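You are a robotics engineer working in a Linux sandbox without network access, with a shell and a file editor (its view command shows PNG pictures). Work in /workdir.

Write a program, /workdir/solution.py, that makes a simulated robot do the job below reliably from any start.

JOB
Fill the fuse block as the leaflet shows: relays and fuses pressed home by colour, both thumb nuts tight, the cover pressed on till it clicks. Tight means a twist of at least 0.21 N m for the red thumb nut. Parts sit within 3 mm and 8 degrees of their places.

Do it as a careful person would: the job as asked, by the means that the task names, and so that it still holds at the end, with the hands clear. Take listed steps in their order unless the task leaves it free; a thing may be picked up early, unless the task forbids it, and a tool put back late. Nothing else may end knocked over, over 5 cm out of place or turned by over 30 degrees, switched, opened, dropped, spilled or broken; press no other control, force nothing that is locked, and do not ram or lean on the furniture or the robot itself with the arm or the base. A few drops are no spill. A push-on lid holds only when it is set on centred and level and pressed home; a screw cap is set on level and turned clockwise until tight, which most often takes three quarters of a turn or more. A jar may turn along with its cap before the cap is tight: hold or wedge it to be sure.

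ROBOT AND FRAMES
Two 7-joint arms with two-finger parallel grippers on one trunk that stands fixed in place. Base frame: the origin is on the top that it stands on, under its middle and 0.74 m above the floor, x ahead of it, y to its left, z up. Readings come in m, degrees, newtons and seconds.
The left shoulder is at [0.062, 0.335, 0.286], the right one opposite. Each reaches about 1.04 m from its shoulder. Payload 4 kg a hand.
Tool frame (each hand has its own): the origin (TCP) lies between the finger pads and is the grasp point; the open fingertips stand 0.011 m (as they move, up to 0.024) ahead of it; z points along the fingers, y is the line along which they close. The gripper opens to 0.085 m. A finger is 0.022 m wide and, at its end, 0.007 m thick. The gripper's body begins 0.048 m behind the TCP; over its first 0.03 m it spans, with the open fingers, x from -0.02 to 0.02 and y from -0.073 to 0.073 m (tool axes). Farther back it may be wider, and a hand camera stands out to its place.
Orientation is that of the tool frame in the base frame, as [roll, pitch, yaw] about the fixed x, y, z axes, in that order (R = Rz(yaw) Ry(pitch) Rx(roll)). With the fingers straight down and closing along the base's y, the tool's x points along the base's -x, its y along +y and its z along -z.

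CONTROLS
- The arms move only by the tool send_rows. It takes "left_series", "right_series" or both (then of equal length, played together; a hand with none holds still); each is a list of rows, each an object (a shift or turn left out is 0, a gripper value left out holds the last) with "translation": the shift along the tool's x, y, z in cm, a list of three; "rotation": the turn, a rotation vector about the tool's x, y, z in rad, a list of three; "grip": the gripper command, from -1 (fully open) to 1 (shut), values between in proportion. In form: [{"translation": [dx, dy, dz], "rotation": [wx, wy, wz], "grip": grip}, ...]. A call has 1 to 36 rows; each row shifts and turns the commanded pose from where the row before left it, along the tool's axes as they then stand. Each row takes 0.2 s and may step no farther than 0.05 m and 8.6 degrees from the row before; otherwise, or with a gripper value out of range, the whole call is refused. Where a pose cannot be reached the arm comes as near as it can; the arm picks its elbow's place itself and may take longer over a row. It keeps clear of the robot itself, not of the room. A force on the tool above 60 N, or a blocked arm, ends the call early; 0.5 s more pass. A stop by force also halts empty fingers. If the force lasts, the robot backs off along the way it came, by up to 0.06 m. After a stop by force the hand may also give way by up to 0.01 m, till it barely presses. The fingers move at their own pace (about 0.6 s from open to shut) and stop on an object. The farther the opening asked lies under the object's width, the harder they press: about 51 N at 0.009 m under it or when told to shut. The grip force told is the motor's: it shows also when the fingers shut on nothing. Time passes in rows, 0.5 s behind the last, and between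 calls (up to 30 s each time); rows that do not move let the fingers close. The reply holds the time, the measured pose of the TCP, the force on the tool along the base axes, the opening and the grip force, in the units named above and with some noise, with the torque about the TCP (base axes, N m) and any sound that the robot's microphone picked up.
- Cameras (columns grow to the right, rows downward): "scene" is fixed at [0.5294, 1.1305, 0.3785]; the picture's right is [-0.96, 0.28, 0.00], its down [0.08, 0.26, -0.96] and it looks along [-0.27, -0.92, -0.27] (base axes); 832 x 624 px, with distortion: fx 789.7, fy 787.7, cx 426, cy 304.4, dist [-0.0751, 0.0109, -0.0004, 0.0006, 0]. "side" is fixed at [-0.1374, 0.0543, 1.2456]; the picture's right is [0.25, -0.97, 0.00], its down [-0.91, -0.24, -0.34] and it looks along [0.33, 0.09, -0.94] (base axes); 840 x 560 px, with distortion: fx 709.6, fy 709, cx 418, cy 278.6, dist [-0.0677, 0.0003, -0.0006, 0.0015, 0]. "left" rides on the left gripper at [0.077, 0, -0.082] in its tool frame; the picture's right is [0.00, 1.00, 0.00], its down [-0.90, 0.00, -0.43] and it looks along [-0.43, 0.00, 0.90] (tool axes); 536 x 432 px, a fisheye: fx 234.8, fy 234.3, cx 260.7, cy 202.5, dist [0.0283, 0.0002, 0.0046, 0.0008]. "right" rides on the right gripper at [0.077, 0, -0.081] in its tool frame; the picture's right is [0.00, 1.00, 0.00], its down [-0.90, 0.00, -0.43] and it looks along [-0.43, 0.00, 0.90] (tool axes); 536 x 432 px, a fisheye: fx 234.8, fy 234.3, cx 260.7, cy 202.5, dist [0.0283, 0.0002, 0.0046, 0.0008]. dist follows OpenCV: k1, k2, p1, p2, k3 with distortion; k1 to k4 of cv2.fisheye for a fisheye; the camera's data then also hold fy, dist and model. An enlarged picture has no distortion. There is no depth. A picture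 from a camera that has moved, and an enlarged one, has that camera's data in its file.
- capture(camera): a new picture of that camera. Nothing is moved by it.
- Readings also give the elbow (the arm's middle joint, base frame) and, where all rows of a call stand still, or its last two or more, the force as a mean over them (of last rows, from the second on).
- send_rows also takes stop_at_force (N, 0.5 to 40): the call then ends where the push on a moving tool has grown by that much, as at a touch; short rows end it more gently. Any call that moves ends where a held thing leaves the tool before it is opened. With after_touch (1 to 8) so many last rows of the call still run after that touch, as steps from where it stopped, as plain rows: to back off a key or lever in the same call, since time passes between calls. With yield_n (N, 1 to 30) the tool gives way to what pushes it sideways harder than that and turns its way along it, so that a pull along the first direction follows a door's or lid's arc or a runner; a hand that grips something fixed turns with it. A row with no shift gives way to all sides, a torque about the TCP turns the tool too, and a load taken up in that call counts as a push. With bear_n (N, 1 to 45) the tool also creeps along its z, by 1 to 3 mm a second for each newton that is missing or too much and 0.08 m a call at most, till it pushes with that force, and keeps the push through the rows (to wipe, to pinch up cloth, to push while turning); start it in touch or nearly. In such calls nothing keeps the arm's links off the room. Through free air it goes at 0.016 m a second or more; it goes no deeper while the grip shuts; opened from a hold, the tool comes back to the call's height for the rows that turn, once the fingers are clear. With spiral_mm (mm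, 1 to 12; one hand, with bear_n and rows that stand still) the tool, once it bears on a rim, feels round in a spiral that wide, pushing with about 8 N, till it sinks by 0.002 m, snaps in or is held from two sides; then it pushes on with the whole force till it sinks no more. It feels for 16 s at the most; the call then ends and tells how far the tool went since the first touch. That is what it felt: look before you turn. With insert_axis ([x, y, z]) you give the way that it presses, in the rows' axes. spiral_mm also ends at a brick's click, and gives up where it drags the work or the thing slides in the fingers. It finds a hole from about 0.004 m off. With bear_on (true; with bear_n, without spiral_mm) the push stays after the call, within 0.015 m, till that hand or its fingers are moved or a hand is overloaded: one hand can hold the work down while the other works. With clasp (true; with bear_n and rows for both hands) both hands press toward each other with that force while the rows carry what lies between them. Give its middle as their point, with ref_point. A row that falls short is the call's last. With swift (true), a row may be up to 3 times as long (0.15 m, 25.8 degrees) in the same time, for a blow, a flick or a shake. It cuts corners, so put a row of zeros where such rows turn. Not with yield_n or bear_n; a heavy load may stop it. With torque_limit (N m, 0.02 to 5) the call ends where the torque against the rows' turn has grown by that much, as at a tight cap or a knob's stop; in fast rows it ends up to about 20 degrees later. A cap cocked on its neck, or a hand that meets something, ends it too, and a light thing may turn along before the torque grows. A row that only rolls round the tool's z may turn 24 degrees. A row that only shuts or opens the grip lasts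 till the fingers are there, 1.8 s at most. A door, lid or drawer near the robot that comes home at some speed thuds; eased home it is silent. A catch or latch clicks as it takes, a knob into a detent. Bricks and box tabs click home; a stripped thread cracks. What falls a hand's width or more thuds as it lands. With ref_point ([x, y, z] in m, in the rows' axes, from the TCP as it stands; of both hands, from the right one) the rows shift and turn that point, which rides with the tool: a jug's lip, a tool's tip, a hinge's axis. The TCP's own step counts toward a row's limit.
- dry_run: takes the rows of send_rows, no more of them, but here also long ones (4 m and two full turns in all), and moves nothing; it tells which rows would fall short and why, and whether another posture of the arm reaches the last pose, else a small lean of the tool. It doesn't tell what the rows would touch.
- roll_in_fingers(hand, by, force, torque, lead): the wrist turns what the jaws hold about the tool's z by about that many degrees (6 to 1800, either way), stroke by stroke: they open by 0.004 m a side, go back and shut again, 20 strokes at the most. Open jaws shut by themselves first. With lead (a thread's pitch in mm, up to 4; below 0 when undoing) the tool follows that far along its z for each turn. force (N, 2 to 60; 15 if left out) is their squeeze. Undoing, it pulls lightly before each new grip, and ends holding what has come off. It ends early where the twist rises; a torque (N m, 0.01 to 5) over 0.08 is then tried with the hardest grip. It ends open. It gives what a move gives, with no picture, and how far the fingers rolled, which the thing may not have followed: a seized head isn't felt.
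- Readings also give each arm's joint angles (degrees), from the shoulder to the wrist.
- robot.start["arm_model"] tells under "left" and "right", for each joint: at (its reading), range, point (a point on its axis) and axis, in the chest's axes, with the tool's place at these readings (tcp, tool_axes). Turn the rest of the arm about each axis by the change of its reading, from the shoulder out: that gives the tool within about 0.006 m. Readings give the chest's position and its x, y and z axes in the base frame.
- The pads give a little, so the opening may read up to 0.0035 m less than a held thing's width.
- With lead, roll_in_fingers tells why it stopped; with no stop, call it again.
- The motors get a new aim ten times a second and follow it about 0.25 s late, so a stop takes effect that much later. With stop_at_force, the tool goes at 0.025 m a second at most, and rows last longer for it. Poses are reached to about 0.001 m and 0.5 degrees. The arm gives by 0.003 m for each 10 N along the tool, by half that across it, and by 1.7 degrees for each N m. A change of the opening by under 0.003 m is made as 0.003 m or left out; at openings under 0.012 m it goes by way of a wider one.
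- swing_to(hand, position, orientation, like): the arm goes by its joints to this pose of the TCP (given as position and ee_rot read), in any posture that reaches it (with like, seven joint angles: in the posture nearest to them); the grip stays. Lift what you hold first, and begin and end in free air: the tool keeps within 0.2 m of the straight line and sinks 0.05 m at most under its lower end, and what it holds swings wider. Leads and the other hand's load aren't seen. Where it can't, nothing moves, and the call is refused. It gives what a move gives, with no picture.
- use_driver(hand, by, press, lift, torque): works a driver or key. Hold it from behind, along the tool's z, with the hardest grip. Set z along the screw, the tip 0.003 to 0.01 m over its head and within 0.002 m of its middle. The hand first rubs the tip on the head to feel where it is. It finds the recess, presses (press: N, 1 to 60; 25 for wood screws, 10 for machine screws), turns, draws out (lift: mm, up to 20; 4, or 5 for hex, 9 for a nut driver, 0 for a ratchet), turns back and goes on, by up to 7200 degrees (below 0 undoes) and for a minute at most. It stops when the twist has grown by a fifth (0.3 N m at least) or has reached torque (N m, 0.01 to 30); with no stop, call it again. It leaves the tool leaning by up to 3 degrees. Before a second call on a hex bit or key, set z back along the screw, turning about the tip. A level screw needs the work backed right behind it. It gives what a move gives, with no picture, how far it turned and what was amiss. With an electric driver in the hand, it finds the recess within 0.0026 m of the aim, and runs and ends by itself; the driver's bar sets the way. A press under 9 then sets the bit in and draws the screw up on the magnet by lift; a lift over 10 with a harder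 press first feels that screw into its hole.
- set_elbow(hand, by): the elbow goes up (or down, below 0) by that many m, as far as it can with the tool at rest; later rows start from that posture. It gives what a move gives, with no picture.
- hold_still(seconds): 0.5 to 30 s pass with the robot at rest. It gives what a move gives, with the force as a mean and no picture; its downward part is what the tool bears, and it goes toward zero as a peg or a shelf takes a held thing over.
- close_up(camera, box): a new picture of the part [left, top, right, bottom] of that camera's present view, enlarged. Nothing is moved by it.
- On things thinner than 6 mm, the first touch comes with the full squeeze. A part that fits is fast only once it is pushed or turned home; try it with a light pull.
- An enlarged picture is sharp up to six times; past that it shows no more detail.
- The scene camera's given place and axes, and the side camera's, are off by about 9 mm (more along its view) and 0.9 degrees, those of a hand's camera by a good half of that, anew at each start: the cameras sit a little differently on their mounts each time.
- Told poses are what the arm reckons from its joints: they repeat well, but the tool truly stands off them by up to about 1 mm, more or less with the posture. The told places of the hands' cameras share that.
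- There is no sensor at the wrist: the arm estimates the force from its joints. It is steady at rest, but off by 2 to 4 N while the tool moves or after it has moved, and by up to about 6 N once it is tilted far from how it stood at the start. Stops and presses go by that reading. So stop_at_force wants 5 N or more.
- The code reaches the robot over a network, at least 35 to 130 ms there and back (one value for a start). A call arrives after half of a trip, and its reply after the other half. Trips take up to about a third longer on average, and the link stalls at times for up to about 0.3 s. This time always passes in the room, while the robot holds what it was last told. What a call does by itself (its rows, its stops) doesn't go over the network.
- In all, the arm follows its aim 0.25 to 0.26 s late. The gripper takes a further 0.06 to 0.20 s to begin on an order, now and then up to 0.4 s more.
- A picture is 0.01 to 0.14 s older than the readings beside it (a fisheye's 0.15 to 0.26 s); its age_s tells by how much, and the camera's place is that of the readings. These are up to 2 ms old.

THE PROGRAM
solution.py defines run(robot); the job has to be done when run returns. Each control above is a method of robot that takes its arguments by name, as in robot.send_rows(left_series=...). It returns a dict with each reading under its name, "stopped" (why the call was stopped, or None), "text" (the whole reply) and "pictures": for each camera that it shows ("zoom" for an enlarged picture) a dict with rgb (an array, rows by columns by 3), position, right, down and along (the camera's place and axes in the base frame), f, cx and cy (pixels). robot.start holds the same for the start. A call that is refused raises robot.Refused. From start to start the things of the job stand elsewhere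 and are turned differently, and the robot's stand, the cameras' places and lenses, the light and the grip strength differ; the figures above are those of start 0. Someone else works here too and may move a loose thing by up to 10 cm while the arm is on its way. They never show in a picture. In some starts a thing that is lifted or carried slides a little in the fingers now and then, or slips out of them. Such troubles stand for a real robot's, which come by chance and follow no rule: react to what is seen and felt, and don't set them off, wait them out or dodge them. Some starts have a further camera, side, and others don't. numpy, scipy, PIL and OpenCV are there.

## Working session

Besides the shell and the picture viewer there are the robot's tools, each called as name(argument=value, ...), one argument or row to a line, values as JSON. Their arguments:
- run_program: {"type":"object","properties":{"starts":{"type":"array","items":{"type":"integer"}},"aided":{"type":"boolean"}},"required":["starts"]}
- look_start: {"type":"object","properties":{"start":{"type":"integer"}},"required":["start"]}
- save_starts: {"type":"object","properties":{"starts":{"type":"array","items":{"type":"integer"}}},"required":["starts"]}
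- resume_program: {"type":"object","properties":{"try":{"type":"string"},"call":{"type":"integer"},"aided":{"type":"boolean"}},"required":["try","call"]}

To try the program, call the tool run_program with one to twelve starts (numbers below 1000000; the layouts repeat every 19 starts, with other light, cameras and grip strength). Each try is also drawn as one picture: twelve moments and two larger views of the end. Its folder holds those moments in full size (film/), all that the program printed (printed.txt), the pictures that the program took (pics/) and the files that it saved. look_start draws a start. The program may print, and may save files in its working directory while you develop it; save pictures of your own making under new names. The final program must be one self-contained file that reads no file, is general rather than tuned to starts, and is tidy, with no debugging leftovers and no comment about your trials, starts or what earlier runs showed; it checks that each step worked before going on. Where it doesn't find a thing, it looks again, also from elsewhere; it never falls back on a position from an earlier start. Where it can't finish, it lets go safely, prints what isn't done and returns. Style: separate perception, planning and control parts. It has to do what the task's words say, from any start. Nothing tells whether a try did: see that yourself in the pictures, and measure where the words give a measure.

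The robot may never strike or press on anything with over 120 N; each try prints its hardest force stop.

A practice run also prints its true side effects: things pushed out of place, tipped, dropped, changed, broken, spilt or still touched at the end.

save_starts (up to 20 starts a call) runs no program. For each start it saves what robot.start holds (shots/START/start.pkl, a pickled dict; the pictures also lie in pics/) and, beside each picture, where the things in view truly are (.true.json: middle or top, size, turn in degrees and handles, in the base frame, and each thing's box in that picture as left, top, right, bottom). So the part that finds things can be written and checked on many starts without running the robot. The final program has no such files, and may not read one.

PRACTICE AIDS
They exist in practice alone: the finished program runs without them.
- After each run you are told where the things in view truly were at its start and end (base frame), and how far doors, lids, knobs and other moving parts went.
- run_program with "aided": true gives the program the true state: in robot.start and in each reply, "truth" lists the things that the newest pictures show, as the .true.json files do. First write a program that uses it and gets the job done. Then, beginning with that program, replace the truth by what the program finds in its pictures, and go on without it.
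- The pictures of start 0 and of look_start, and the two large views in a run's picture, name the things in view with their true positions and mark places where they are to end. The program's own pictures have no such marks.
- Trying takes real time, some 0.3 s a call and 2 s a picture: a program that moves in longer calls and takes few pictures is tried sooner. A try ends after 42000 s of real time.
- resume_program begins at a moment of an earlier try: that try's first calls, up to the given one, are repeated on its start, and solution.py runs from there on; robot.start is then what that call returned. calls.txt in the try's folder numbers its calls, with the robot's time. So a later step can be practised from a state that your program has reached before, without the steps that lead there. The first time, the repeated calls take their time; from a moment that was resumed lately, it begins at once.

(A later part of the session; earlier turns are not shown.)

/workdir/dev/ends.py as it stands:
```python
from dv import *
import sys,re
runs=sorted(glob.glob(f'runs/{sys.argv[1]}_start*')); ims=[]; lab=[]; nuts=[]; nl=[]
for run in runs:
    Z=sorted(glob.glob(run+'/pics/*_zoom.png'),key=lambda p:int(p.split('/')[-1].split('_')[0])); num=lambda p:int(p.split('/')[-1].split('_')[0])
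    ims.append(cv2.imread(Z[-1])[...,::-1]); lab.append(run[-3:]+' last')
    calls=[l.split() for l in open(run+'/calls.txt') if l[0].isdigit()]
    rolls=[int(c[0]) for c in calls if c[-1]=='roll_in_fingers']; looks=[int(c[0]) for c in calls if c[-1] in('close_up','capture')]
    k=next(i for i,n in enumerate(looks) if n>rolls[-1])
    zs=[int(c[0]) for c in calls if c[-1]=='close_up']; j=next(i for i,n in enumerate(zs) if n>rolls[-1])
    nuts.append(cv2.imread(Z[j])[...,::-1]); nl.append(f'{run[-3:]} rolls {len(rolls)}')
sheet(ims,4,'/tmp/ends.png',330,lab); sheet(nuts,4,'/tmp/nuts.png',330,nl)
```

run_program(
  starts=[230,231,232,233,234,235,236,237,238,239,240,241],
)

```text
start 230: the program ran to its end; ended at 1795 s after 761 calls; force stops 0; side effects: none; picture: runs/066_start230/film.png
truly, at the start (base frame, m): main fuse middle [0.385, -0.223, 0.028], turned -85.0 degrees; black plug-in relay middle [0.428, -0.135, 0.025], turned -85.0 degrees; grey plug-in relay middle [0.419, -0.04, 0.025], turned -85.0 degrees; green plug-in relay middle [0.432, -0.183, 0.025], turned -85.0 degrees; black plug-in relay middle [0.436, -0.231, 0.025], turned -85.0 degrees; grey plug-in relay middle [0.424, -0.087, 0.025], turned -85.0 degrees; orange maxi fuse middle [0.369, -0.124, 0.023], turned -85.0 degrees; blue maxi fuse middle [0.361, -0.041, 0.023], turned -85.0 degrees; green maxi fuse middle [0.372, -0.166, 0.023], turned -85.0 degrees; red maxi fuse middle [0.365, -0.082, 0.023], turned -85.0 degrees; red blade fuse middle [0.09, -0.051, 0.002], turned -125.0 degrees; blue blade fuse middle [0.367, 0.041, 0.002], turned -41.0 degrees; beige blade fuse middle [0.318, -0.186, 0.021], turned -85.0 degrees; yellow blade fuse middle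 [0.277, 0.037, 0.002], turned -15.0 degrees; blue blade fuse middle [0.121, -0.101, 0.002], turned 174.0 degrees; green blade fuse middle [0.128, 0.075, 0.002], turned -57.0 degrees
truly, at the end (base frame, m): main fuse middle [0.277, 0.109, 0.045], turned -90.0 degrees; black plug-in relay middle [0.359, 0.286, 0.055], turned -90.0 degrees; grey plug-in relay middle [0.359, 0.238, 0.055], turned -90.0 degrees; green plug-in relay middle [0.359, 0.19, 0.055], turned -90.0 degrees; black plug-in relay middle [0.359, 0.142, 0.055], turned -90.0 degrees; grey plug-in relay middle [0.359, 0.094, 0.055], turned -90.0 degrees; orange maxi fuse middle [0.3, 0.293, 0.054], turned -90.0 degrees; blue maxi fuse middle [0.3, 0.254, 0.054], turned -90.0 degrees; green maxi fuse middle [0.3, 0.215, 0.054], turned -90.0 degrees; red maxi fuse middle [0.3, 0.176, 0.054], turned -90.0 degrees; red blade fuse middle [0.263, 0.299, 0.046], turned 90.0 degrees; blue blade fuse middle [0.263, 0.195, 0.046], turned 90.0 degrees; beige blade fuse middle [0.263, 0.247, 0.046], turned -90.0 degrees; yellow blade fuse middle [0.263, 0.221, 0.046], turned 90.0 degrees; blue blade fuse middle [0.263, 0.273, 0.046], turned 90.0 degrees; green blade fuse middle [0.263, 0.169, 0.046], turned 90.0 degrees
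black cover (top): the black cover has slipped out of the left hand
The fuse block is filled and covered.

start 231: the program ran to its end; ended at 1739 s after 704 calls; force stops 0; side effects: none; picture: runs/066_start231/film.png
truly, at the start (base frame, m): main fuse middle [0.333, -0.156, 0.028], turned -90.0 degrees; black plug-in relay middle [0.383, -0.072, 0.025], turned -90.0 degrees; grey plug-in relay middle [0.417, 0.085, 0.014], turned 153.0 degrees; green plug-in relay middle [0.383, -0.12, 0.025], turned -90.0 degrees; black plug-in relay middle [0.383, -0.168, 0.025], turned -90.0 degrees; grey plug-in relay middle [0.383, -0.024, 0.025], turned -90.0 degrees; orange maxi fuse middle [0.325, -0.056, 0.023], turned -90.0 degrees; blue maxi fuse middle [0.325, 0.028, 0.023], turned -90.0 degrees; green maxi fuse middle [0.325, -0.098, 0.023], turned -90.0 degrees; red maxi fuse middle [0.325, -0.014, 0.023], turned -90.0 degrees; red blade fuse middle [0.269, -0.055, 0.021], turned -90.0 degrees; blue blade fuse middle [0.137, 0.128, 0.002], turned -174.0 degrees; beige blade fuse middle [0.09, -0.099, 0.002], turned 114.0 degrees; yellow blade fuse middle [0.131, 0.036, 0.002], turned 21.0 degrees; blue blade fuse middle [0.196, -0.113, 0.002], turned 176.0 degrees; green blade fuse middle [0.174, -0.018, 0.002], turned -175.0 degrees
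truly, at the end (base frame, m): main fuse middle [0.277, 0.159, 0.045], turned -90.0 degrees; black plug-in relay middle [0.359, 0.336, 0.055], turned -90.0 degrees; grey plug-in relay middle [0.359, 0.144, 0.055], turned -90.0 degrees; green plug-in relay middle [0.359, 0.24, 0.055], turned -90.0 degrees; black plug-in relay middle [0.359, 0.192, 0.055], turned -90.0 degrees; grey plug-in relay middle [0.359, 0.288, 0.055], turned -90.0 degrees; orange maxi fuse middle [0.3, 0.343, 0.054], turned 90.0 degrees; blue maxi fuse middle [0.3, 0.304, 0.054], turned -90.0 degrees; green maxi fuse middle [0.3, 0.265, 0.054], turned -90.0 degrees; red maxi fuse middle [0.3, 0.226, 0.054], turned -90.0 degrees; red blade fuse middle [0.263, 0.349, 0.046], turned -90.0 degrees; blue blade fuse middle [0.263, 0.245, 0.046], turned 90.0 degrees; beige blade fuse middle [0.263, 0.297, 0.046], turned 90.0 degrees; yellow blade fuse middle [0.263, 0.271, 0.046], turned 90.0 degrees; blue blade fuse middle [0.263, 0.323, 0.046], turned 90.0 degrees; green blade fuse middle [0.263, 0.219, 0.046], turned 90.0 degrees
The fuse block is filled and covered.

start 232: the program ran to its end; ended at 1875 s after 795 calls; force stops 0; side effects: none; picture: runs/066_start232/film.png
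truly, at the start (base frame, m): main fuse middle [0.333, -0.156, 0.028], turned -90.0 degrees; black plug-in relay middle [0.383, -0.072, 0.025], turned -90.0 degrees; grey plug-in relay middle [0.441, 0.036, 0.014], turned 104.0 degrees; green plug-in relay middle [0.509, -0.129, 0.014], turned -121.0 degrees; black plug-in relay middle [0.36, -0.227, 0.014], turned 163.0 degrees; grey plug-in relay middle [0.383, -0.024, 0.025], turned -90.0 degrees; orange maxi fuse middle [0.325, -0.056, 0.023], turned -90.0 degrees; blue maxi fuse middle [0.325, 0.028, 0.023], turned -90.0 degrees; green maxi fuse middle [0.325, -0.098, 0.023], turned -90.0 degrees; red maxi fuse middle [0.325, -0.014, 0.023], turned -90.0 degrees; red blade fuse middle [0.178, -0.039, 0.002], turned 165.0 degrees; blue blade fuse middle [0.269, 0.032, 0.021], turned -90.0 degrees; beige blade fuse middle [0.269, -0.113, 0.021], turned -90.0 degrees; yellow blade fuse middle [0.269, 0.003, 0.021], turned -90.0 degrees; blue blade fuse middle [0.095, -0.083, 0.002], turned -42.0 degrees; green blade fuse middle [0.269, -0.026, 0.021], turned -90.0 degrees
truly, at the end (base frame, m): main fuse middle [0.277, 0.159, 0.045], turned -90.0 degrees; black plug-in relay middle [0.359, 0.336, 0.055], turned -90.0 degrees; grey plug-in relay middle [0.359, 0.144, 0.055], turned -90.0 degrees; green plug-in relay middle [0.359, 0.24, 0.055], turned -90.0 degrees; black plug-in relay middle [0.359, 0.192, 0.055], turned -90.0 degrees; grey plug-in relay middle [0.359, 0.288, 0.055], turned -91.0 degrees; orange maxi fuse middle [0.3, 0.343, 0.054], turned 90.0 degrees; blue maxi fuse middle [0.3, 0.304, 0.054], turned -90.0 degrees; green maxi fuse middle [0.3, 0.265, 0.054], turned -90.0 degrees; red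 maxi fuse middle [0.3, 0.226, 0.054], turned -90.0 degrees; red blade fuse middle [0.263, 0.349, 0.046], turned 90.0 degrees; blue blade fuse middle [0.263, 0.323, 0.046], turned -90.0 degrees; beige blade fuse middle [0.263, 0.297, 0.046], turned -90.0 degrees; yellow blade fuse middle [0.263, 0.271, 0.047], turned -90.0 degrees; blue blade fuse middle [0.263, 0.245, 0.046], turned 90.0 degrees; green blade fuse middle [0.263, 0.219, 0.046], turned -90.0 degrees
black relay (START): the right arm was stopped: stopped (right hand): the held thing left the tool; the commanded pose is now the measured one
yellow blade fuse (20 A): the yellow blade fuse has slipped out of the right hand
yellow blade fuse (20 A): the yellow blade fuse has slipped out of the right hand
The fuse block is filled and covered.

start 233: the program ran to its end; ended at 1808 s after 805 calls; force stops 0; side effects: none; picture: runs/066_start233/film.png
truly, at the start (base frame, m): main fuse middle [0.333, -0.156, 0.028], turned -90.0 degrees; black plug-in relay middle [0.383, -0.072, 0.025], turned -90.0 degrees; grey plug-in relay middle [0.448, 0.075, 0.014], turned 85.0 degrees; green plug-in relay middle [0.383, -0.12, 0.025], turned -90.0 degrees; black plug-in relay middle [0.425, -0.263, 0.014], turned -25.0 degrees; grey plug-in relay middle [0.383, -0.024, 0.025], turned -90.0 degrees; orange maxi fuse middle [0.325, -0.056, 0.023], turned -90.0 degrees; blue maxi fuse middle [0.325, 0.028, 0.023], turned -90.0 degrees; green maxi fuse middle [0.325, -0.098, 0.023], turned -90.0 degrees; red maxi fuse middle [0.325, -0.014, 0.023], turned -90.0 degrees; red blade fuse middle [0.269, -0.055, 0.021], turned -90.0 degrees; blue blade fuse middle [0.158, 0.082, 0.002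], turned -34.0 degrees; beige blade fuse middle [0.161, -0.079, 0.002], turned -142.0 degrees; yellow blade fuse middle [0.298, -0.029, 0.021], turned -78.0 degrees; blue blade fuse middle [0.269, -0.084, 0.021], turned -90.0 degrees; green blade fuse middle [0.269, -0.026, 0.021], turned -90.0 degrees
truly, at the end (base frame, m): main fuse middle [0.277, 0.159, 0.045], turned -90.0 degrees; black plug-in relay middle [0.359, 0.336, 0.055], turned -90.0 degrees; grey plug-in relay middle [0.359, 0.144, 0.055], turned -90.0 degrees; green plug-in relay middle [0.359, 0.24, 0.055], turned -91.0 degrees; black plug-in relay middle [0.359, 0.192, 0.055], turned -90.0 degrees; grey plug-in relay middle [0.359, 0.288, 0.055], turned -90.0 degrees; orange maxi fuse middle [0.3, 0.343, 0.054], turned -90.0 degrees; blue maxi fuse middle [0.3, 0.304, 0.054], turned -90.0 degrees; green maxi fuse middle [0.3, 0.265, 0.054], turned -90.0 degrees; red maxi fuse middle [0.3, 0.226, 0.054], turned -90.0 degrees; red blade fuse middle [0.263, 0.349, 0.046], turned -90.0 degrees; blue blade fuse middle [0.263, 0.245, 0.047], turned 90.0 degrees; beige blade fuse middle [0.263, 0.297, 0.046], turned 90.0 degrees; yellow blade fuse middle [0.263, 0.271, 0.046], turned -90.0 degrees; blue blade fuse middle [0.263, 0.323, 0.046], turned -90.0 degrees; green blade fuse middle [0.263, 0.219, 0.046], turned -90.0 degrees
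red thumb nut (inner stud): the red thumb nut is no longer where it was
yellow blade fuse (20 A): the right hand did not get hold of the yellow blade fuse
yellow blade fuse (20 A): the yellow blade fuse is not home
The fuse block is filled and covered.

start 234: the program ran to its end; ended at 1945 s after 836 calls; force stops 0; side effects: none; picture: runs/066_start234/film.png
truly, at the start (base frame, m): main fuse middle [0.283, -0.206, 0.028], turned -90.0 degrees; black plug-in relay middle [0.333, -0.122, 0.025], turned -90.0 degrees; grey plug-in relay middle [0.396, -0.036, 0.014], turned -55.0 degrees; green plug-in relay middle [0.333, -0.17, 0.025], turned -90.0 degrees; black plug-in relay middle [0.39, -0.269, 0.014], turned 165.0 degrees; grey plug-in relay middle [0.333, -0.074, 0.025], turned -90.0 degrees; orange maxi fuse middle [0.275, -0.106, 0.023], turned -90.0 degrees; blue maxi fuse middle [0.305, 0.037, 0.004], turned -27.0 degrees; green maxi fuse middle [0.275, -0.148, 0.023], turned -90.0 degrees; red maxi fuse middle [0.275, -0.064, 0.023], turned -90.0 degrees; red blade fuse middle [0.087, 0.003, 0.002], turned -30.0 degrees; blue blade fuse middle [0.124, 0.055, 0.002], turned 124.0 degrees; beige blade fuse middle [-0.001, -0.087, 0.002], turned 8.0 degrees; yellow blade fuse middle [0.125, 0.155, 0.002], turned -56.0 degrees; blue blade fuse middle [0.153, -0.042, 0.002], turned -162.0 degrees; green blade fuse middle [0.219, -0.076, 0.021], turned -90.0 degrees
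truly, at the end (base frame, m): main fuse middle [0.227, 0.109, 0.045], turned -90.0 degrees; black plug-in relay middle [0.309, 0.286, 0.055], turned -90.0 degrees; grey plug-in relay middle [0.309, 0.094, 0.056], turned -90.0 degrees; green plug-in relay middle [0.309, 0.19, 0.055], turned -90.0 degrees; black plug-in relay middle [0.309, 0.142, 0.055], turned -90.0 degrees; grey plug-in relay middle [0.309, 0.238, 0.055], turned -90.0 degrees; orange maxi fuse middle [0.25, 0.293, 0.054], turned -90.0 degrees; blue maxi fuse middle [0.25, 0.254, 0.054], turned 90.0 degrees; green maxi fuse middle [0.25, 0.215, 0.054], turned -90.0 degrees; red maxi fuse middle [0.25, 0.176, 0.054], turned -90.0 degrees; red blade fuse middle [0.213, 0.299, 0.046], turned -90.0 degrees; blue blade fuse middle [0.213, 0.195, 0.046], turned 90.0 degrees; beige blade fuse middle [0.213, 0.247, 0.046], turned 90.0 degrees; yellow blade fuse middle [0.213, 0.221, 0.046], turned 90.0 degrees; blue blade fuse middle [0.213, 0.273, 0.046], turned 90.0 degrees; green blade fuse middle [0.213, 0.169, 0.046], turned -90.0 degrees
red thumb nut (inner stud): the red thumb nut is no longer where it was
The fuse block is filled and covered.

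start 235: the program ran to its end; ended at 1731 s after 738 calls; force stops 0; side effects: none; picture: runs/066_start235/film.png
truly, at the start (base frame, m): main fuse middle [0.333, -0.156, 0.028], turned -90.0 degrees; black plug-in relay middle [0.383, -0.072, 0.025], turned -90.0 degrees; grey plug-in relay middle [0.383, 0.024, 0.025], turned -90.0 degrees; green plug-in relay middle [0.383, -0.12, 0.025], turned -90.0 degrees; black plug-in relay middle [0.484, -0.158, 0.014], turned -45.0 degrees; grey plug-in relay middle [0.481, 0.026, 0.014], turned -50.0 degrees; orange maxi fuse middle [0.325, -0.056, 0.023], turned -90.0 degrees; blue maxi fuse middle [0.325, 0.028, 0.023], turned -90.0 degrees; green maxi fuse middle [0.325, -0.098, 0.023], turned -90.0 degrees; red maxi fuse middle [0.325, -0.014, 0.023], turned -90.0 degrees; red blade fuse middle [0.126, -0.038, 0.002], turned 103.0 degrees; blue blade fuse middle [0.15, 0.091, 0.002], turned -31.0 degrees; beige blade fuse middle [0.103, -0.095, 0.002], turned 23.0 degrees; yellow blade fuse middle [0.099, 0.082, 0.002], turned 51.0 degrees; blue blade fuse middle [0.078, -0.029, 0.002], turned 78.0 degrees; green blade fuse middle [0.269, -0.026, 0.021], turned -90.0 degrees
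truly, at the end (base frame, m): main fuse middle [0.277, 0.159, 0.045], turned -90.0 degrees; black plug-in relay middle [0.359, 0.336, 0.055], turned -90.0 degrees; grey plug-in relay middle [0.359, 0.288, 0.055], turned -90.0 degrees; green plug-in relay middle [0.359, 0.24, 0.055], turned -90.0 degrees; black plug-in relay middle [0.359, 0.192, 0.055], turned -90.0 degrees; grey plug-in relay middle [0.359, 0.144, 0.055], turned -90.0 degrees; orange maxi fuse middle [0.3, 0.343, 0.054], turned -90.0 degrees; blue maxi fuse middle [0.3, 0.304, 0.054], turned -90.0 degrees; green maxi fuse middle [0.3, 0.265, 0.054], turned -90.0 degrees; red maxi fuse middle [0.3, 0.226, 0.054], turned -90.0 degrees; red blade fuse middle [0.263, 0.349, 0.046], turned 90.0 degrees; blue blade fuse middle [0.263, 0.323, 0.047], turned 90.0 degrees; beige blade fuse middle [0.263, 0.297, 0.046], turned 90.0 degrees; yellow blade fuse middle [0.263, 0.271, 0.046], turned 90.0 degrees; blue blade fuse middle [0.263, 0.245, 0.046], turned 90.0 degrees; green blade fuse middle [0.263, 0.219, 0.046], turned -90.0 degrees
red blade fuse (10 A): the red blade fuse is no longer where it was
The fuse block is filled and covered.

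start 236: the program ran to its end; ended at 1931 s after 810 calls; force stops 0; side effects: none; picture: runs/066_start236/film.png
truly, at the start (base frame, m): main fuse middle [0.333, -0.156, 0.028], turned -90.0 degrees; black plug-in relay middle [0.516, -0.068, 0.014], turned 172.0 degrees; grey plug-in relay middle [0.393, 0.084, 0.014], turned 170.0 degrees; green plug-in relay middle [0.549, -0.012, 0.014], turned -177.0 degrees; black plug-in relay middle [0.37, -0.251, 0.014], turned 122.0 degrees; grey plug-in relay middle [0.453, 0.02, 0.014], turned 115.0 degrees; orange maxi fuse middle [0.325, -0.056, 0.023], turned -90.0 degrees; blue maxi fuse middle [0.324, 0.082, 0.004], turned 149.0 degrees; green maxi fuse middle [0.325, -0.098, 0.023], turned -90.0 degrees; red maxi fuse middle [0.325, -0.014, 0.023], turned -90.0 degrees; red blade fuse middle [0.269, -0.055, 0.021], turned -90.0 degrees; blue blade fuse middle [0.255, 0.091, 0.002], turned -141.0 degrees; beige blade fuse middle [0.269, -0.113, 0.021], turned -90.0 degrees; yellow blade fuse middle [0.182, 0.102, 0.002], turned -95.0 degrees; blue blade fuse middle [0.269, -0.084, 0.021], turned -90.0 degrees; green blade fuse middle [0.221, -0.069, 0.002], turned -30.0 degrees
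truly, at the end (base frame, m): main fuse middle [0.277, 0.159, 0.045], turned -90.0 degrees; black plug-in relay middle [0.359, 0.336, 0.055], turned -90.0 degrees; grey plug-in relay middle [0.359, 0.144, 0.055], turned -90.0 degrees; green plug-in relay middle [0.359, 0.24, 0.055], turned -90.0 degrees; black plug-in relay middle [0.359, 0.192, 0.055], turned -90.0 degrees; grey plug-in relay middle [0.359, 0.288, 0.055], turned -90.0 degrees; orange maxi fuse middle [0.3, 0.343, 0.054], turned -90.0 degrees; blue maxi fuse middle [0.3, 0.304, 0.054], turned 90.0 degrees; green maxi fuse middle [0.3, 0.265, 0.054], turned -90.0 degrees; red maxi fuse middle [0.3, 0.226, 0.054], turned -90.0 degrees; red blade fuse middle [0.263, 0.349, 0.046], turned -90.0 degrees; blue blade fuse middle [0.263, 0.245, 0.046], turned 90.0 degrees; beige blade fuse middle [0.263, 0.297, 0.046], turned -90.0 degrees; yellow blade fuse middle [0.263, 0.271, 0.046], turned 90.0 degrees; blue blade fuse middle [0.263, 0.323, 0.046], turned -90.0 degrees; green blade fuse middle [0.263, 0.219, 0.046], turned 90.0 degrees
grey relay (FUEL): the grey relay is no longer where it was
The fuse block is filled and covered.

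start 237: the program ran to its end; ended at 2139 s after 864 calls; force stops 0; side effects: none; picture: runs/066_start237/film.png
truly, at the start (base frame, m): main fuse middle [0.202, -0.174, 0.028], turned -85.0 degrees; black plug-in relay middle [0.464, -0.072, 0.014], turned 99.0 degrees; grey plug-in relay middle [0.359, 0.023, 0.014], turned -167.0 degrees; green plug-in relay middle [0.375, -0.137, 0.014], turned 111.0 degrees; black plug-in relay middle [0.289, -0.268, 0.014], turned -137.0 degrees; grey plug-in relay middle [0.292, -0.055, 0.014], turned -158.0 degrees; orange maxi fuse middle [0.186, -0.075, 0.023], turned -85.0 degrees; blue maxi fuse middle [0.332, 0.09, 0.004], turned -21.0 degrees; green maxi fuse middle [0.189, -0.117, 0.023], turned -85.0 degrees; red maxi fuse middle [0.182, -0.034, 0.023], turned -85.0 degrees; red blade fuse middle [0.13, -0.079, 0.021], turned -85.0 degrees; blue blade fuse middle [0.199, 0.086, 0.002], turned 24.0 degrees; beige blade fuse middle [0.135, -0.137, 0.021], turned -85.0 degrees; yellow blade fuse middle [0.125, -0.022, 0.021], turned -85.0 degrees; blue blade fuse middle [0.132, -0.108, 0.021], turned -85.0 degrees; green blade fuse middle [0.127, -0.05, 0.021], turned -85.0 degrees
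truly, at the end (base frame, m): main fuse middle [0.177, 0.159, 0.045], turned -90.0 degrees; black plug-in relay middle [0.259, 0.336, 0.055], turned -90.0 degrees; grey plug-in relay middle [0.258, 0.288, 0.056], turned -90.0 degrees; green plug-in relay middle [0.259, 0.24, 0.055], turned -90.0 degrees; black plug-in relay middle [0.259, 0.192, 0.055], turned -90.0 degrees; grey plug-in relay middle [0.258, 0.144, 0.056], turned -90.0 degrees; orange maxi fuse middle [0.2, 0.343, 0.054], turned 90.0 degrees; blue maxi fuse middle [0.2, 0.304, 0.054], turned 90.0 degrees; green maxi fuse middle [0.2, 0.265, 0.054], turned 90.0 degrees; red maxi fuse middle [0.2, 0.226, 0.054], turned -90.0 degrees; red blade fuse middle [0.163, 0.349, 0.046], turned -90.0 degrees; blue blade fuse middle [0.163, 0.245, 0.047], turned -90.0 degrees; beige blade fuse middle [0.163, 0.297, 0.047], turned 90.0 degrees; yellow blade fuse middle [0.163, 0.271, 0.046], turned -90.0 degrees; blue blade fuse middle [0.163, 0.323, 0.047], turned 90.0 degrees; green blade fuse middle [0.163, 0.219, 0.046], turned -90.0 degrees
The fuse block is filled and covered.

start 238: the program ran to its end; ended at 1905 s after 773 calls; force stops 0; side effects: none; picture: runs/066_start238/film.png
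truly, at the start (base frame, m): main fuse middle [0.345, -0.176, 0.028], turned -95.0 degrees; black plug-in relay middle [0.402, -0.097, 0.025], turned -95.0 degrees; grey plug-in relay middle [0.426, 0.09, 0.014], turned -61.0 degrees; green plug-in relay middle [0.398, -0.144, 0.025], turned -95.0 degrees; black plug-in relay middle [0.394, -0.192, 0.025], turned -95.0 degrees; grey plug-in relay middle [0.406, -0.049, 0.025], turned -95.0 degrees; orange maxi fuse middle [0.345, -0.076, 0.023], turned -95.0 degrees; blue maxi fuse middle [0.222, 0.209, 0.004], turned -167.0 degrees; green maxi fuse middle [0.342, -0.118, 0.023], turned -95.0 degrees; red maxi fuse middle [0.349, -0.034, 0.023], turned -95.0 degrees; red blade fuse middle [0.13, 0.004, 0.002], turned -43.0 degrees; blue blade fuse middle [0.172, 0.094, 0.002], turned 169.0 degrees; beige blade fuse middle [0.105, -0.052, 0.002], turned 160.0 degrees; yellow blade fuse middle [0.141, 0.214, 0.002], turned 6.0 degrees; blue blade fuse middle [0.287, -0.099, 0.021], turned -95.0 degrees; green blade fuse middle [0.164, -0.052, 0.002], turned 163.0 degrees
truly, at the end (base frame, m): main fuse middle [0.278, 0.159, 0.045], turned -90.0 degrees; black plug-in relay middle [0.359, 0.336, 0.055], turned -90.0 degrees; grey plug-in relay middle [0.359, 0.144, 0.055], turned -90.0 degrees; green plug-in relay middle [0.359, 0.24, 0.055], turned -90.0 degrees; black plug-in relay middle [0.359, 0.192, 0.055], turned -90.0 degrees; grey plug-in relay middle [0.359, 0.288, 0.055], turned -90.0 degrees; orange maxi fuse middle [0.3, 0.343, 0.054], turned -90.0 degrees; blue maxi fuse middle [0.3, 0.304, 0.054], turned 90.0 degrees; green maxi fuse middle [0.3, 0.265, 0.054], turned -90.0 degrees; red maxi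 fuse middle [0.3, 0.226, 0.054], turned -90.0 degrees; red blade fuse middle [0.263, 0.349, 0.046], turned 90.0 degrees; blue blade fuse middle [0.263, 0.245, 0.046], turned 90.0 degrees; beige blade fuse middle [0.263, 0.297, 0.046], turned 90.0 degrees; yellow blade fuse middle [0.263, 0.271, 0.046], turned 90.0 degrees; blue blade fuse middle [0.263, 0.323, 0.046], turned -90.0 degrees; green blade fuse middle [0.263, 0.219, 0.046], turned 90.0 degrees
The fuse block is filled and covered.

start 239: the program ran to its end; ended at 1720 s after 714 calls; force stops 0; side effects: none; picture: runs/066_start239/film.png
truly, at the start (base frame, m): main fuse middle [0.348, -0.204, 0.028], turned -103.0 degrees; black plug-in relay middle [0.415, -0.133, 0.025], turned -103.0 degrees; grey plug-in relay middle [0.44, 0.018, 0.014], turned 76.0 degrees; green plug-in relay middle [0.405, -0.18, 0.025], turned -103.0 degrees; black plug-in relay middle [0.394, -0.227, 0.025], turned -103.0 degrees; grey plug-in relay middle [0.426, -0.086, 0.025], turned -103.0 degrees; orange maxi fuse middle [0.362, -0.105, 0.023], turned -103.0 degrees; blue maxi fuse middle [0.38, -0.023, 0.023], turned -103.0 degrees; green maxi fuse middle [0.353, -0.146, 0.023], turned -103.0 degrees; red maxi fuse middle [0.371, -0.064, 0.023], turned -103.0 degrees; red blade fuse middle [0.308, -0.091, 0.021], turned -103.0 degrees; blue blade fuse middle [0.175, 0.066, 0.002], turned 64.0 degrees; beige blade fuse middle [0.079, -0.096, 0.002], turned -22.0 degrees; yellow blade fuse middle [0.316, 0.094, 0.002], turned 88.0 degrees; blue blade fuse middle [0.301, -0.12, 0.021], turned -103.0 degrees; green blade fuse middle [0.172, -0.018, 0.002], turned -34.0 degrees
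truly, at the end (base frame, m): main fuse middle [0.278, 0.159, 0.045], turned -90.0 degrees; black plug-in relay middle [0.359, 0.336, 0.055], turned -90.0 degrees; grey plug-in relay middle [0.359, 0.144, 0.055], turned -90.0 degrees; green plug-in relay middle [0.359, 0.24, 0.055], turned -90.0 degrees; black plug-in relay middle [0.359, 0.192, 0.055], turned -90.0 degrees; grey plug-in relay middle [0.359, 0.288, 0.055], turned -90.0 degrees; orange maxi fuse middle [0.3, 0.343, 0.054], turned 90.0 degrees; blue maxi fuse middle [0.3, 0.304, 0.054], turned -90.0 degrees; green maxi fuse middle [0.3, 0.265, 0.054], turned -90.0 degrees; red maxi fuse middle [0.3, 0.226, 0.054], turned -90.0 degrees; red blade fuse middle [0.263, 0.349, 0.046], turned -90.0 degrees; blue blade fuse middle [0.263, 0.245, 0.047], turned 90.0 degrees; beige blade fuse middle [0.263, 0.297, 0.046], turned 90.0 degrees; yellow blade fuse middle [0.263, 0.271, 0.046], turned 90.0 degrees; blue blade fuse middle [0.263, 0.323, 0.046], turned -90.0 degrees; green blade fuse middle [0.263, 0.219, 0.046], turned 90.0 degrees
The fuse block is filled and covered.

start 240: the program ran to its end; ended at 1690 s after 716 calls; force stops 0; side effects: none; picture: runs/066_start240/film.png
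truly, at the start (base frame, m): main fuse middle [0.333, -0.156, 0.028], turned -90.0 degrees; black plug-in relay middle [0.383, -0.072, 0.025], turned -90.0 degrees; grey plug-in relay middle [0.447, 0.037, 0.014], turned -147.0 degrees; green plug-in relay middle [0.383, -0.12, 0.025], turned -90.0 degrees; black plug-in relay middle [0.383, -0.168, 0.025], turned -90.0 degrees; grey plug-in relay middle [0.383, -0.024, 0.025], turned -90.0 degrees; orange maxi fuse middle [0.325, -0.056, 0.023], turned -90.0 degrees; blue maxi fuse middle [0.325, 0.028, 0.023], turned -90.0 degrees; green maxi fuse middle [0.325, -0.098, 0.023], turned -90.0 degrees; red maxi fuse middle [0.325, -0.014, 0.023], turned -90.0 degrees; red blade fuse middle [0.175, 0.065, 0.002], turned 168.0 degrees; blue blade fuse middle [0.196, 0.203, 0.002], turned 85.0 degrees; beige blade fuse middle [0.1, 0.008, 0.002], turned 75.0 degrees; yellow blade fuse middle [0.224, 0.156, 0.002], turned 15.0 degrees; blue blade fuse middle [0.176, 0.015, 0.002], turned -159.0 degrees; green blade fuse middle [0.269, -0.026, 0.021], turned -90.0 degrees
truly, at the end (base frame, m): main fuse middle [0.277, 0.159, 0.045], turned -90.0 degrees; black plug-in relay middle [0.359, 0.336, 0.055], turned -90.0 degrees; grey plug-in relay middle [0.359, 0.144, 0.055], turned -90.0 degrees; green plug-in relay middle [0.359, 0.24, 0.055], turned -90.0 degrees; black plug-in relay middle [0.359, 0.192, 0.055], turned -90.0 degrees; grey plug-in relay middle [0.359, 0.288, 0.055], turned -90.0 degrees; orange maxi fuse middle [0.3, 0.343, 0.054], turned -90.0 degrees; blue maxi fuse middle [0.3, 0.304, 0.054], turned -90.0 degrees; green maxi fuse middle [0.3, 0.265, 0.054], turned -90.0 degrees; red maxi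 fuse middle [0.3, 0.226, 0.054], turned -90.0 degrees; red blade fuse middle [0.263, 0.349, 0.047], turned 90.0 degrees; blue blade fuse middle [0.263, 0.245, 0.046], turned 90.0 degrees; beige blade fuse middle [0.263, 0.297, 0.046], turned 90.0 degrees; yellow blade fuse middle [0.263, 0.271, 0.046], turned 90.0 degrees; blue blade fuse middle [0.263, 0.323, 0.046], turned 90.0 degrees; green blade fuse middle [0.263, 0.219, 0.046], turned -90.0 degrees
The fuse block is filled and covered.

start 241: the program ran to its end; ended at 2024 s after 792 calls; force stops 0; side effects: none; picture: runs/066_start241/film.png
truly, at the start (base frame, m): main fuse middle [0.333, -0.456, 0.028], turned -90.0 degrees; black plug-in relay middle [0.383, -0.372, 0.025], turned -90.0 degrees; grey plug-in relay middle [0.442, -0.263, 0.014], turned 61.0 degrees; green plug-in relay middle [0.383, -0.42, 0.025], turned -90.0 degrees; black plug-in relay middle [0.469, -0.547, 0.014], turned 25.0 degrees; grey plug-in relay middle [0.383, -0.324, 0.025], turned -90.0 degrees; orange maxi fuse middle [0.325, -0.356, 0.023], turned -90.0 degrees; blue maxi fuse middle [0.325, -0.272, 0.023], turned -90.0 degrees; green maxi fuse middle [0.325, -0.398, 0.023], turned -90.0 degrees; red maxi fuse middle [0.325, -0.314, 0.023], turned -90.0 degrees; red blade fuse middle [0.135, -0.297, 0.002], turned -164.0 degrees; blue blade fuse middle [0.165, -0.185, 0.002], turned 44.0 degrees; beige blade fuse middle [0.269, -0.413, 0.021], turned -90.0 degrees; yellow blade fuse middle [0.219, -0.269, 0.002], turned 60.0 degrees; blue blade fuse middle [0.19, -0.409, 0.002], turned 112.0 degrees; green blade fuse middle [0.129, -0.246, 0.002], turned 28.0 degrees
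truly, at the end (base frame, m): main fuse middle [0.277, -0.141, 0.045], turned -90.0 degrees; black plug-in relay middle [0.359, 0.036, 0.055], turned -90.0 degrees; grey plug-in relay middle [0.359, -0.156, 0.055], turned -90.0 degrees; green plug-in relay middle [0.359, -0.06, 0.055], turned -90.0 degrees; black plug-in relay middle [0.359, -0.108, 0.055], turned -90.0 degrees; grey plug-in relay middle [0.359, -0.012, 0.055], turned -90.0 degrees; orange maxi fuse middle [0.3, 0.043, 0.054], turned -90.0 degrees; blue maxi fuse middle [0.3, 0.004, 0.054], turned -90.0 degrees; green maxi fuse middle [0.3, -0.035, 0.054], turned 90.0 degrees; red maxi fuse middle [0.3, -0.074, 0.054], turned -90.0 degrees; red blade fuse middle [0.263, 0.049, 0.046], turned 90.0 degrees; blue blade fuse middle [0.263, 0.023, 0.046], turned 90.0 degrees; beige blade fuse middle [0.263, -0.003, 0.046], turned -90.0 degrees; yellow blade fuse middle [0.263, -0.029, 0.046], turned 90.0 degrees; blue blade fuse middle [0.263, -0.055, 0.046], turned 90.0 degrees; green blade fuse middle [0.263, -0.081, 0.046], turned 90.0 degrees
The fuse block is filled and covered.
```

```bash
cd /workdir; md5sum solution.py runs/066_start230/solution.py; ./py dev/ends.py 066; ls runs/066_start230/film
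```

```text
c0b7e1c1f1ecec11715daba53f2d2333  solution.py
c0b7e1c1f1ecec11715daba53f2d2333  runs/066_start230/solution.py
00_0s.png
01_51s.png
02_84s.png
03_136s.png
04_170s.png
05_299s.png
06_518s.png
07_782s.png
08_966s.png
09_1322s.png
10_1547s.png
11_1795s.png
```

View /tmp/ends.png

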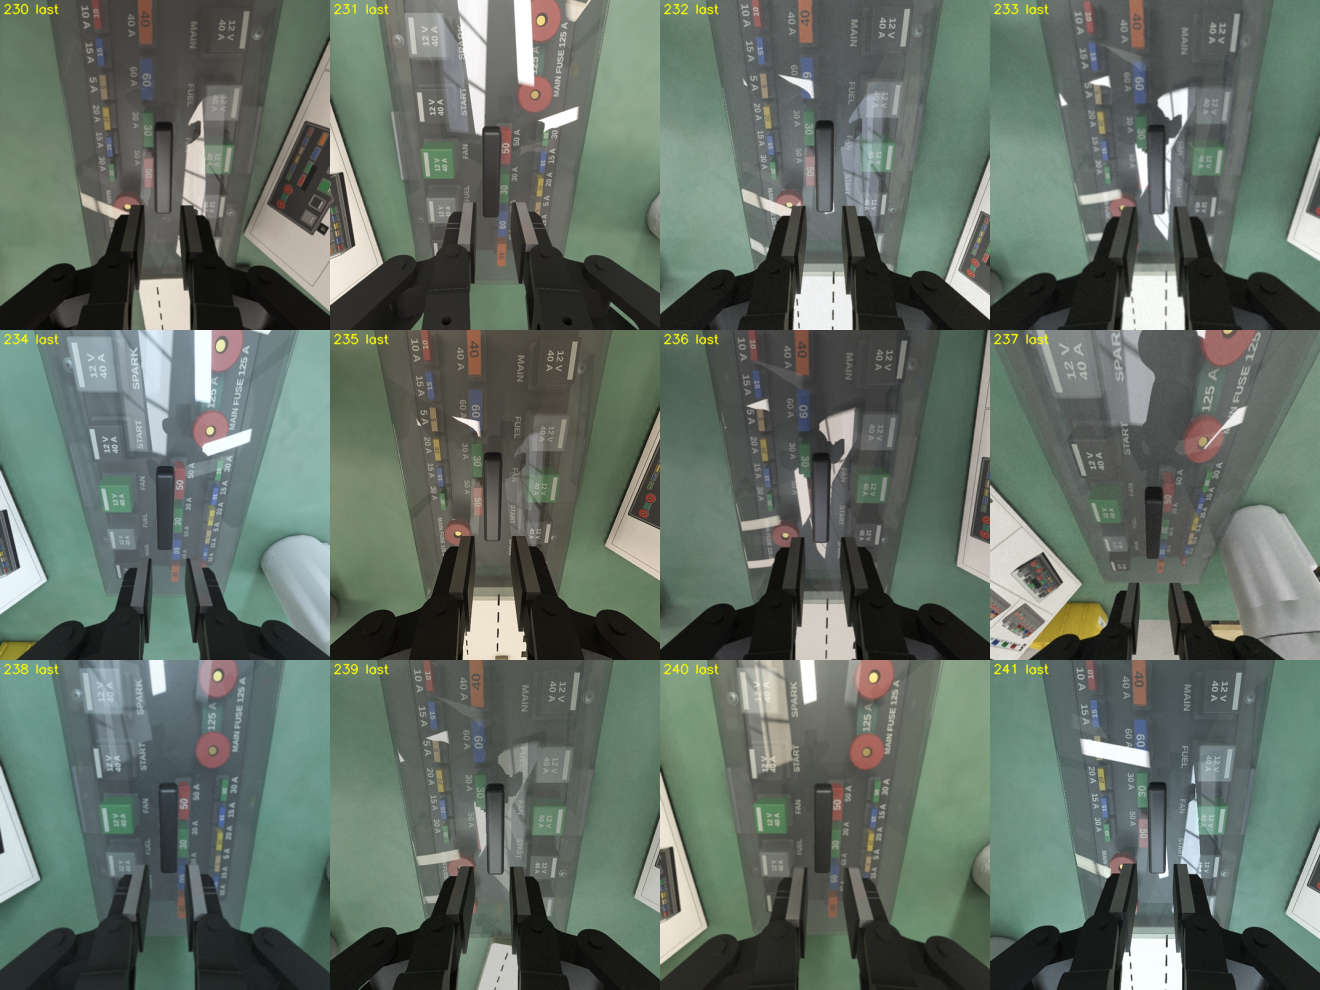

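View /tmp/nuts.png

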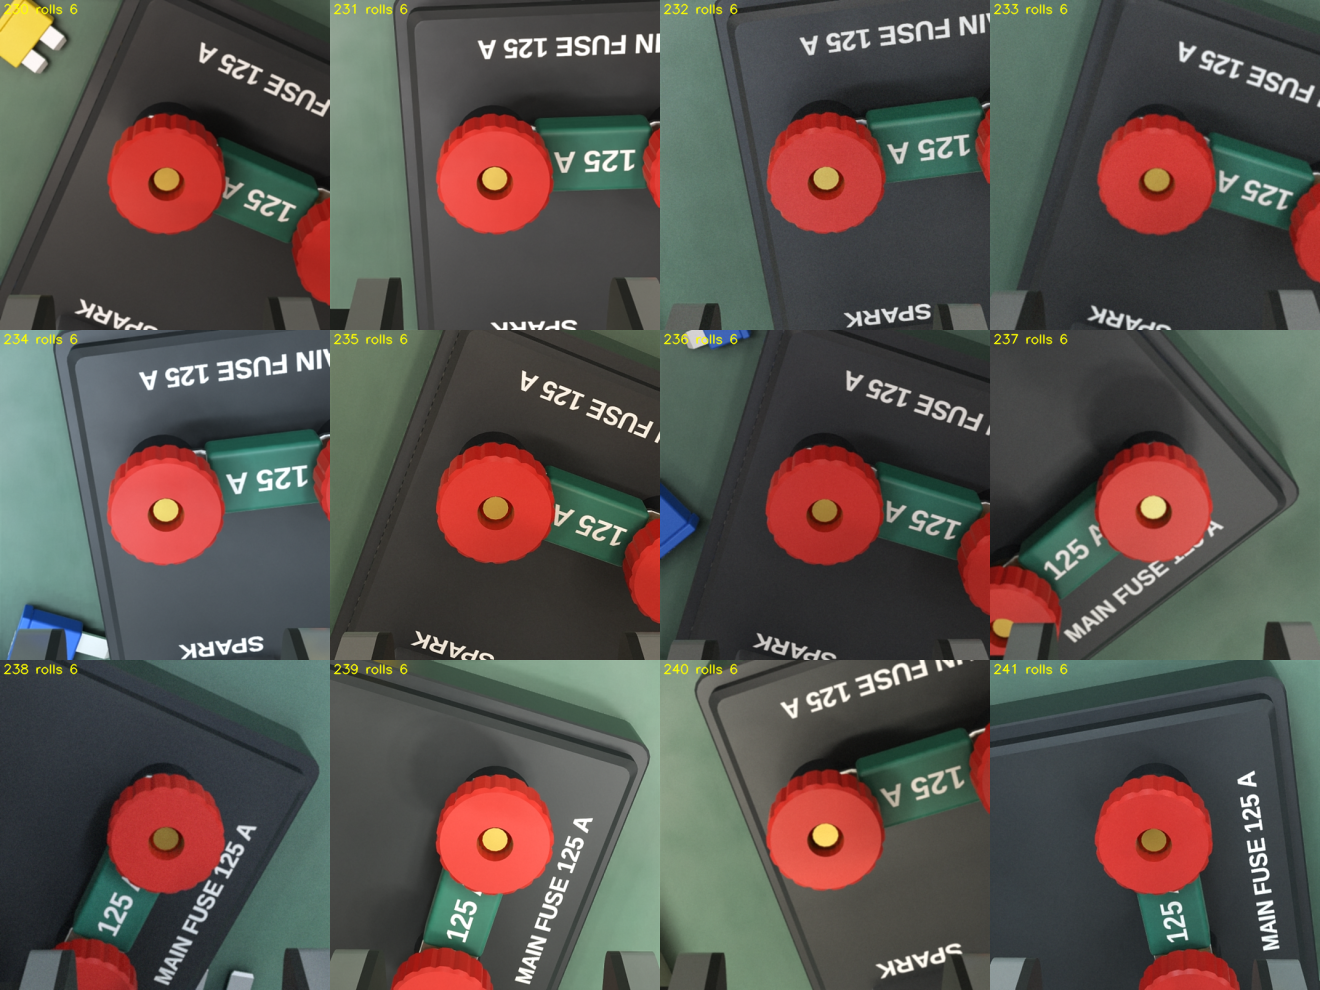

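View /workdir/runs/066_start230/film.png

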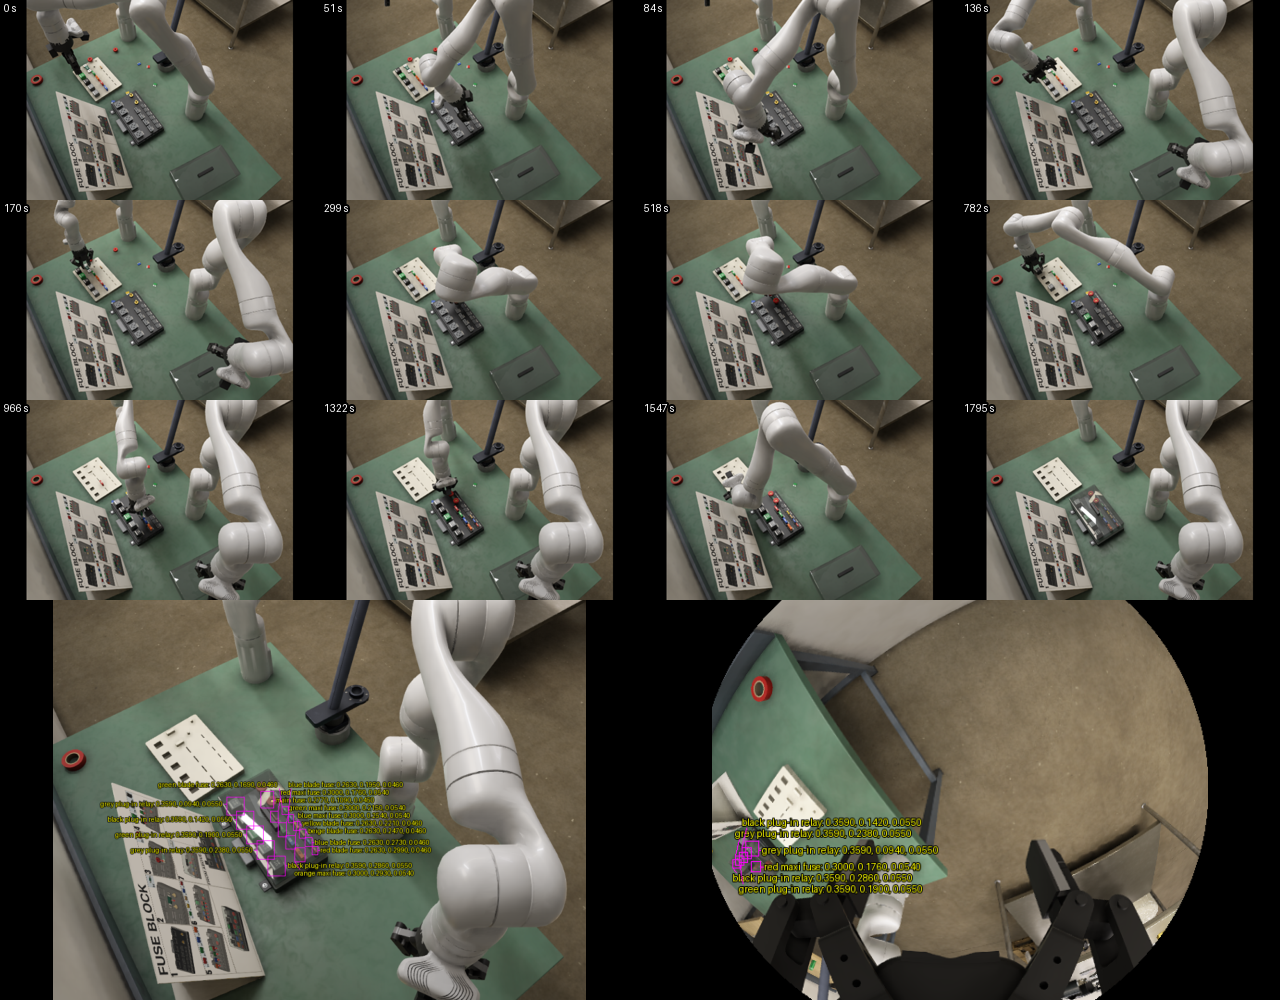

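```bash
cd /workdir && md5sum solution.py && wc -l solution.py && python -m py_compile solution.py && echo compiled && grep -nE "open\(|pickle|truth|imwrite|np\.load|np\.save" solution.py | head
```

```text
c0b7e1c1f1ecec11715daba53f2d2333  solution.py
2816 solution.py
compiled
```

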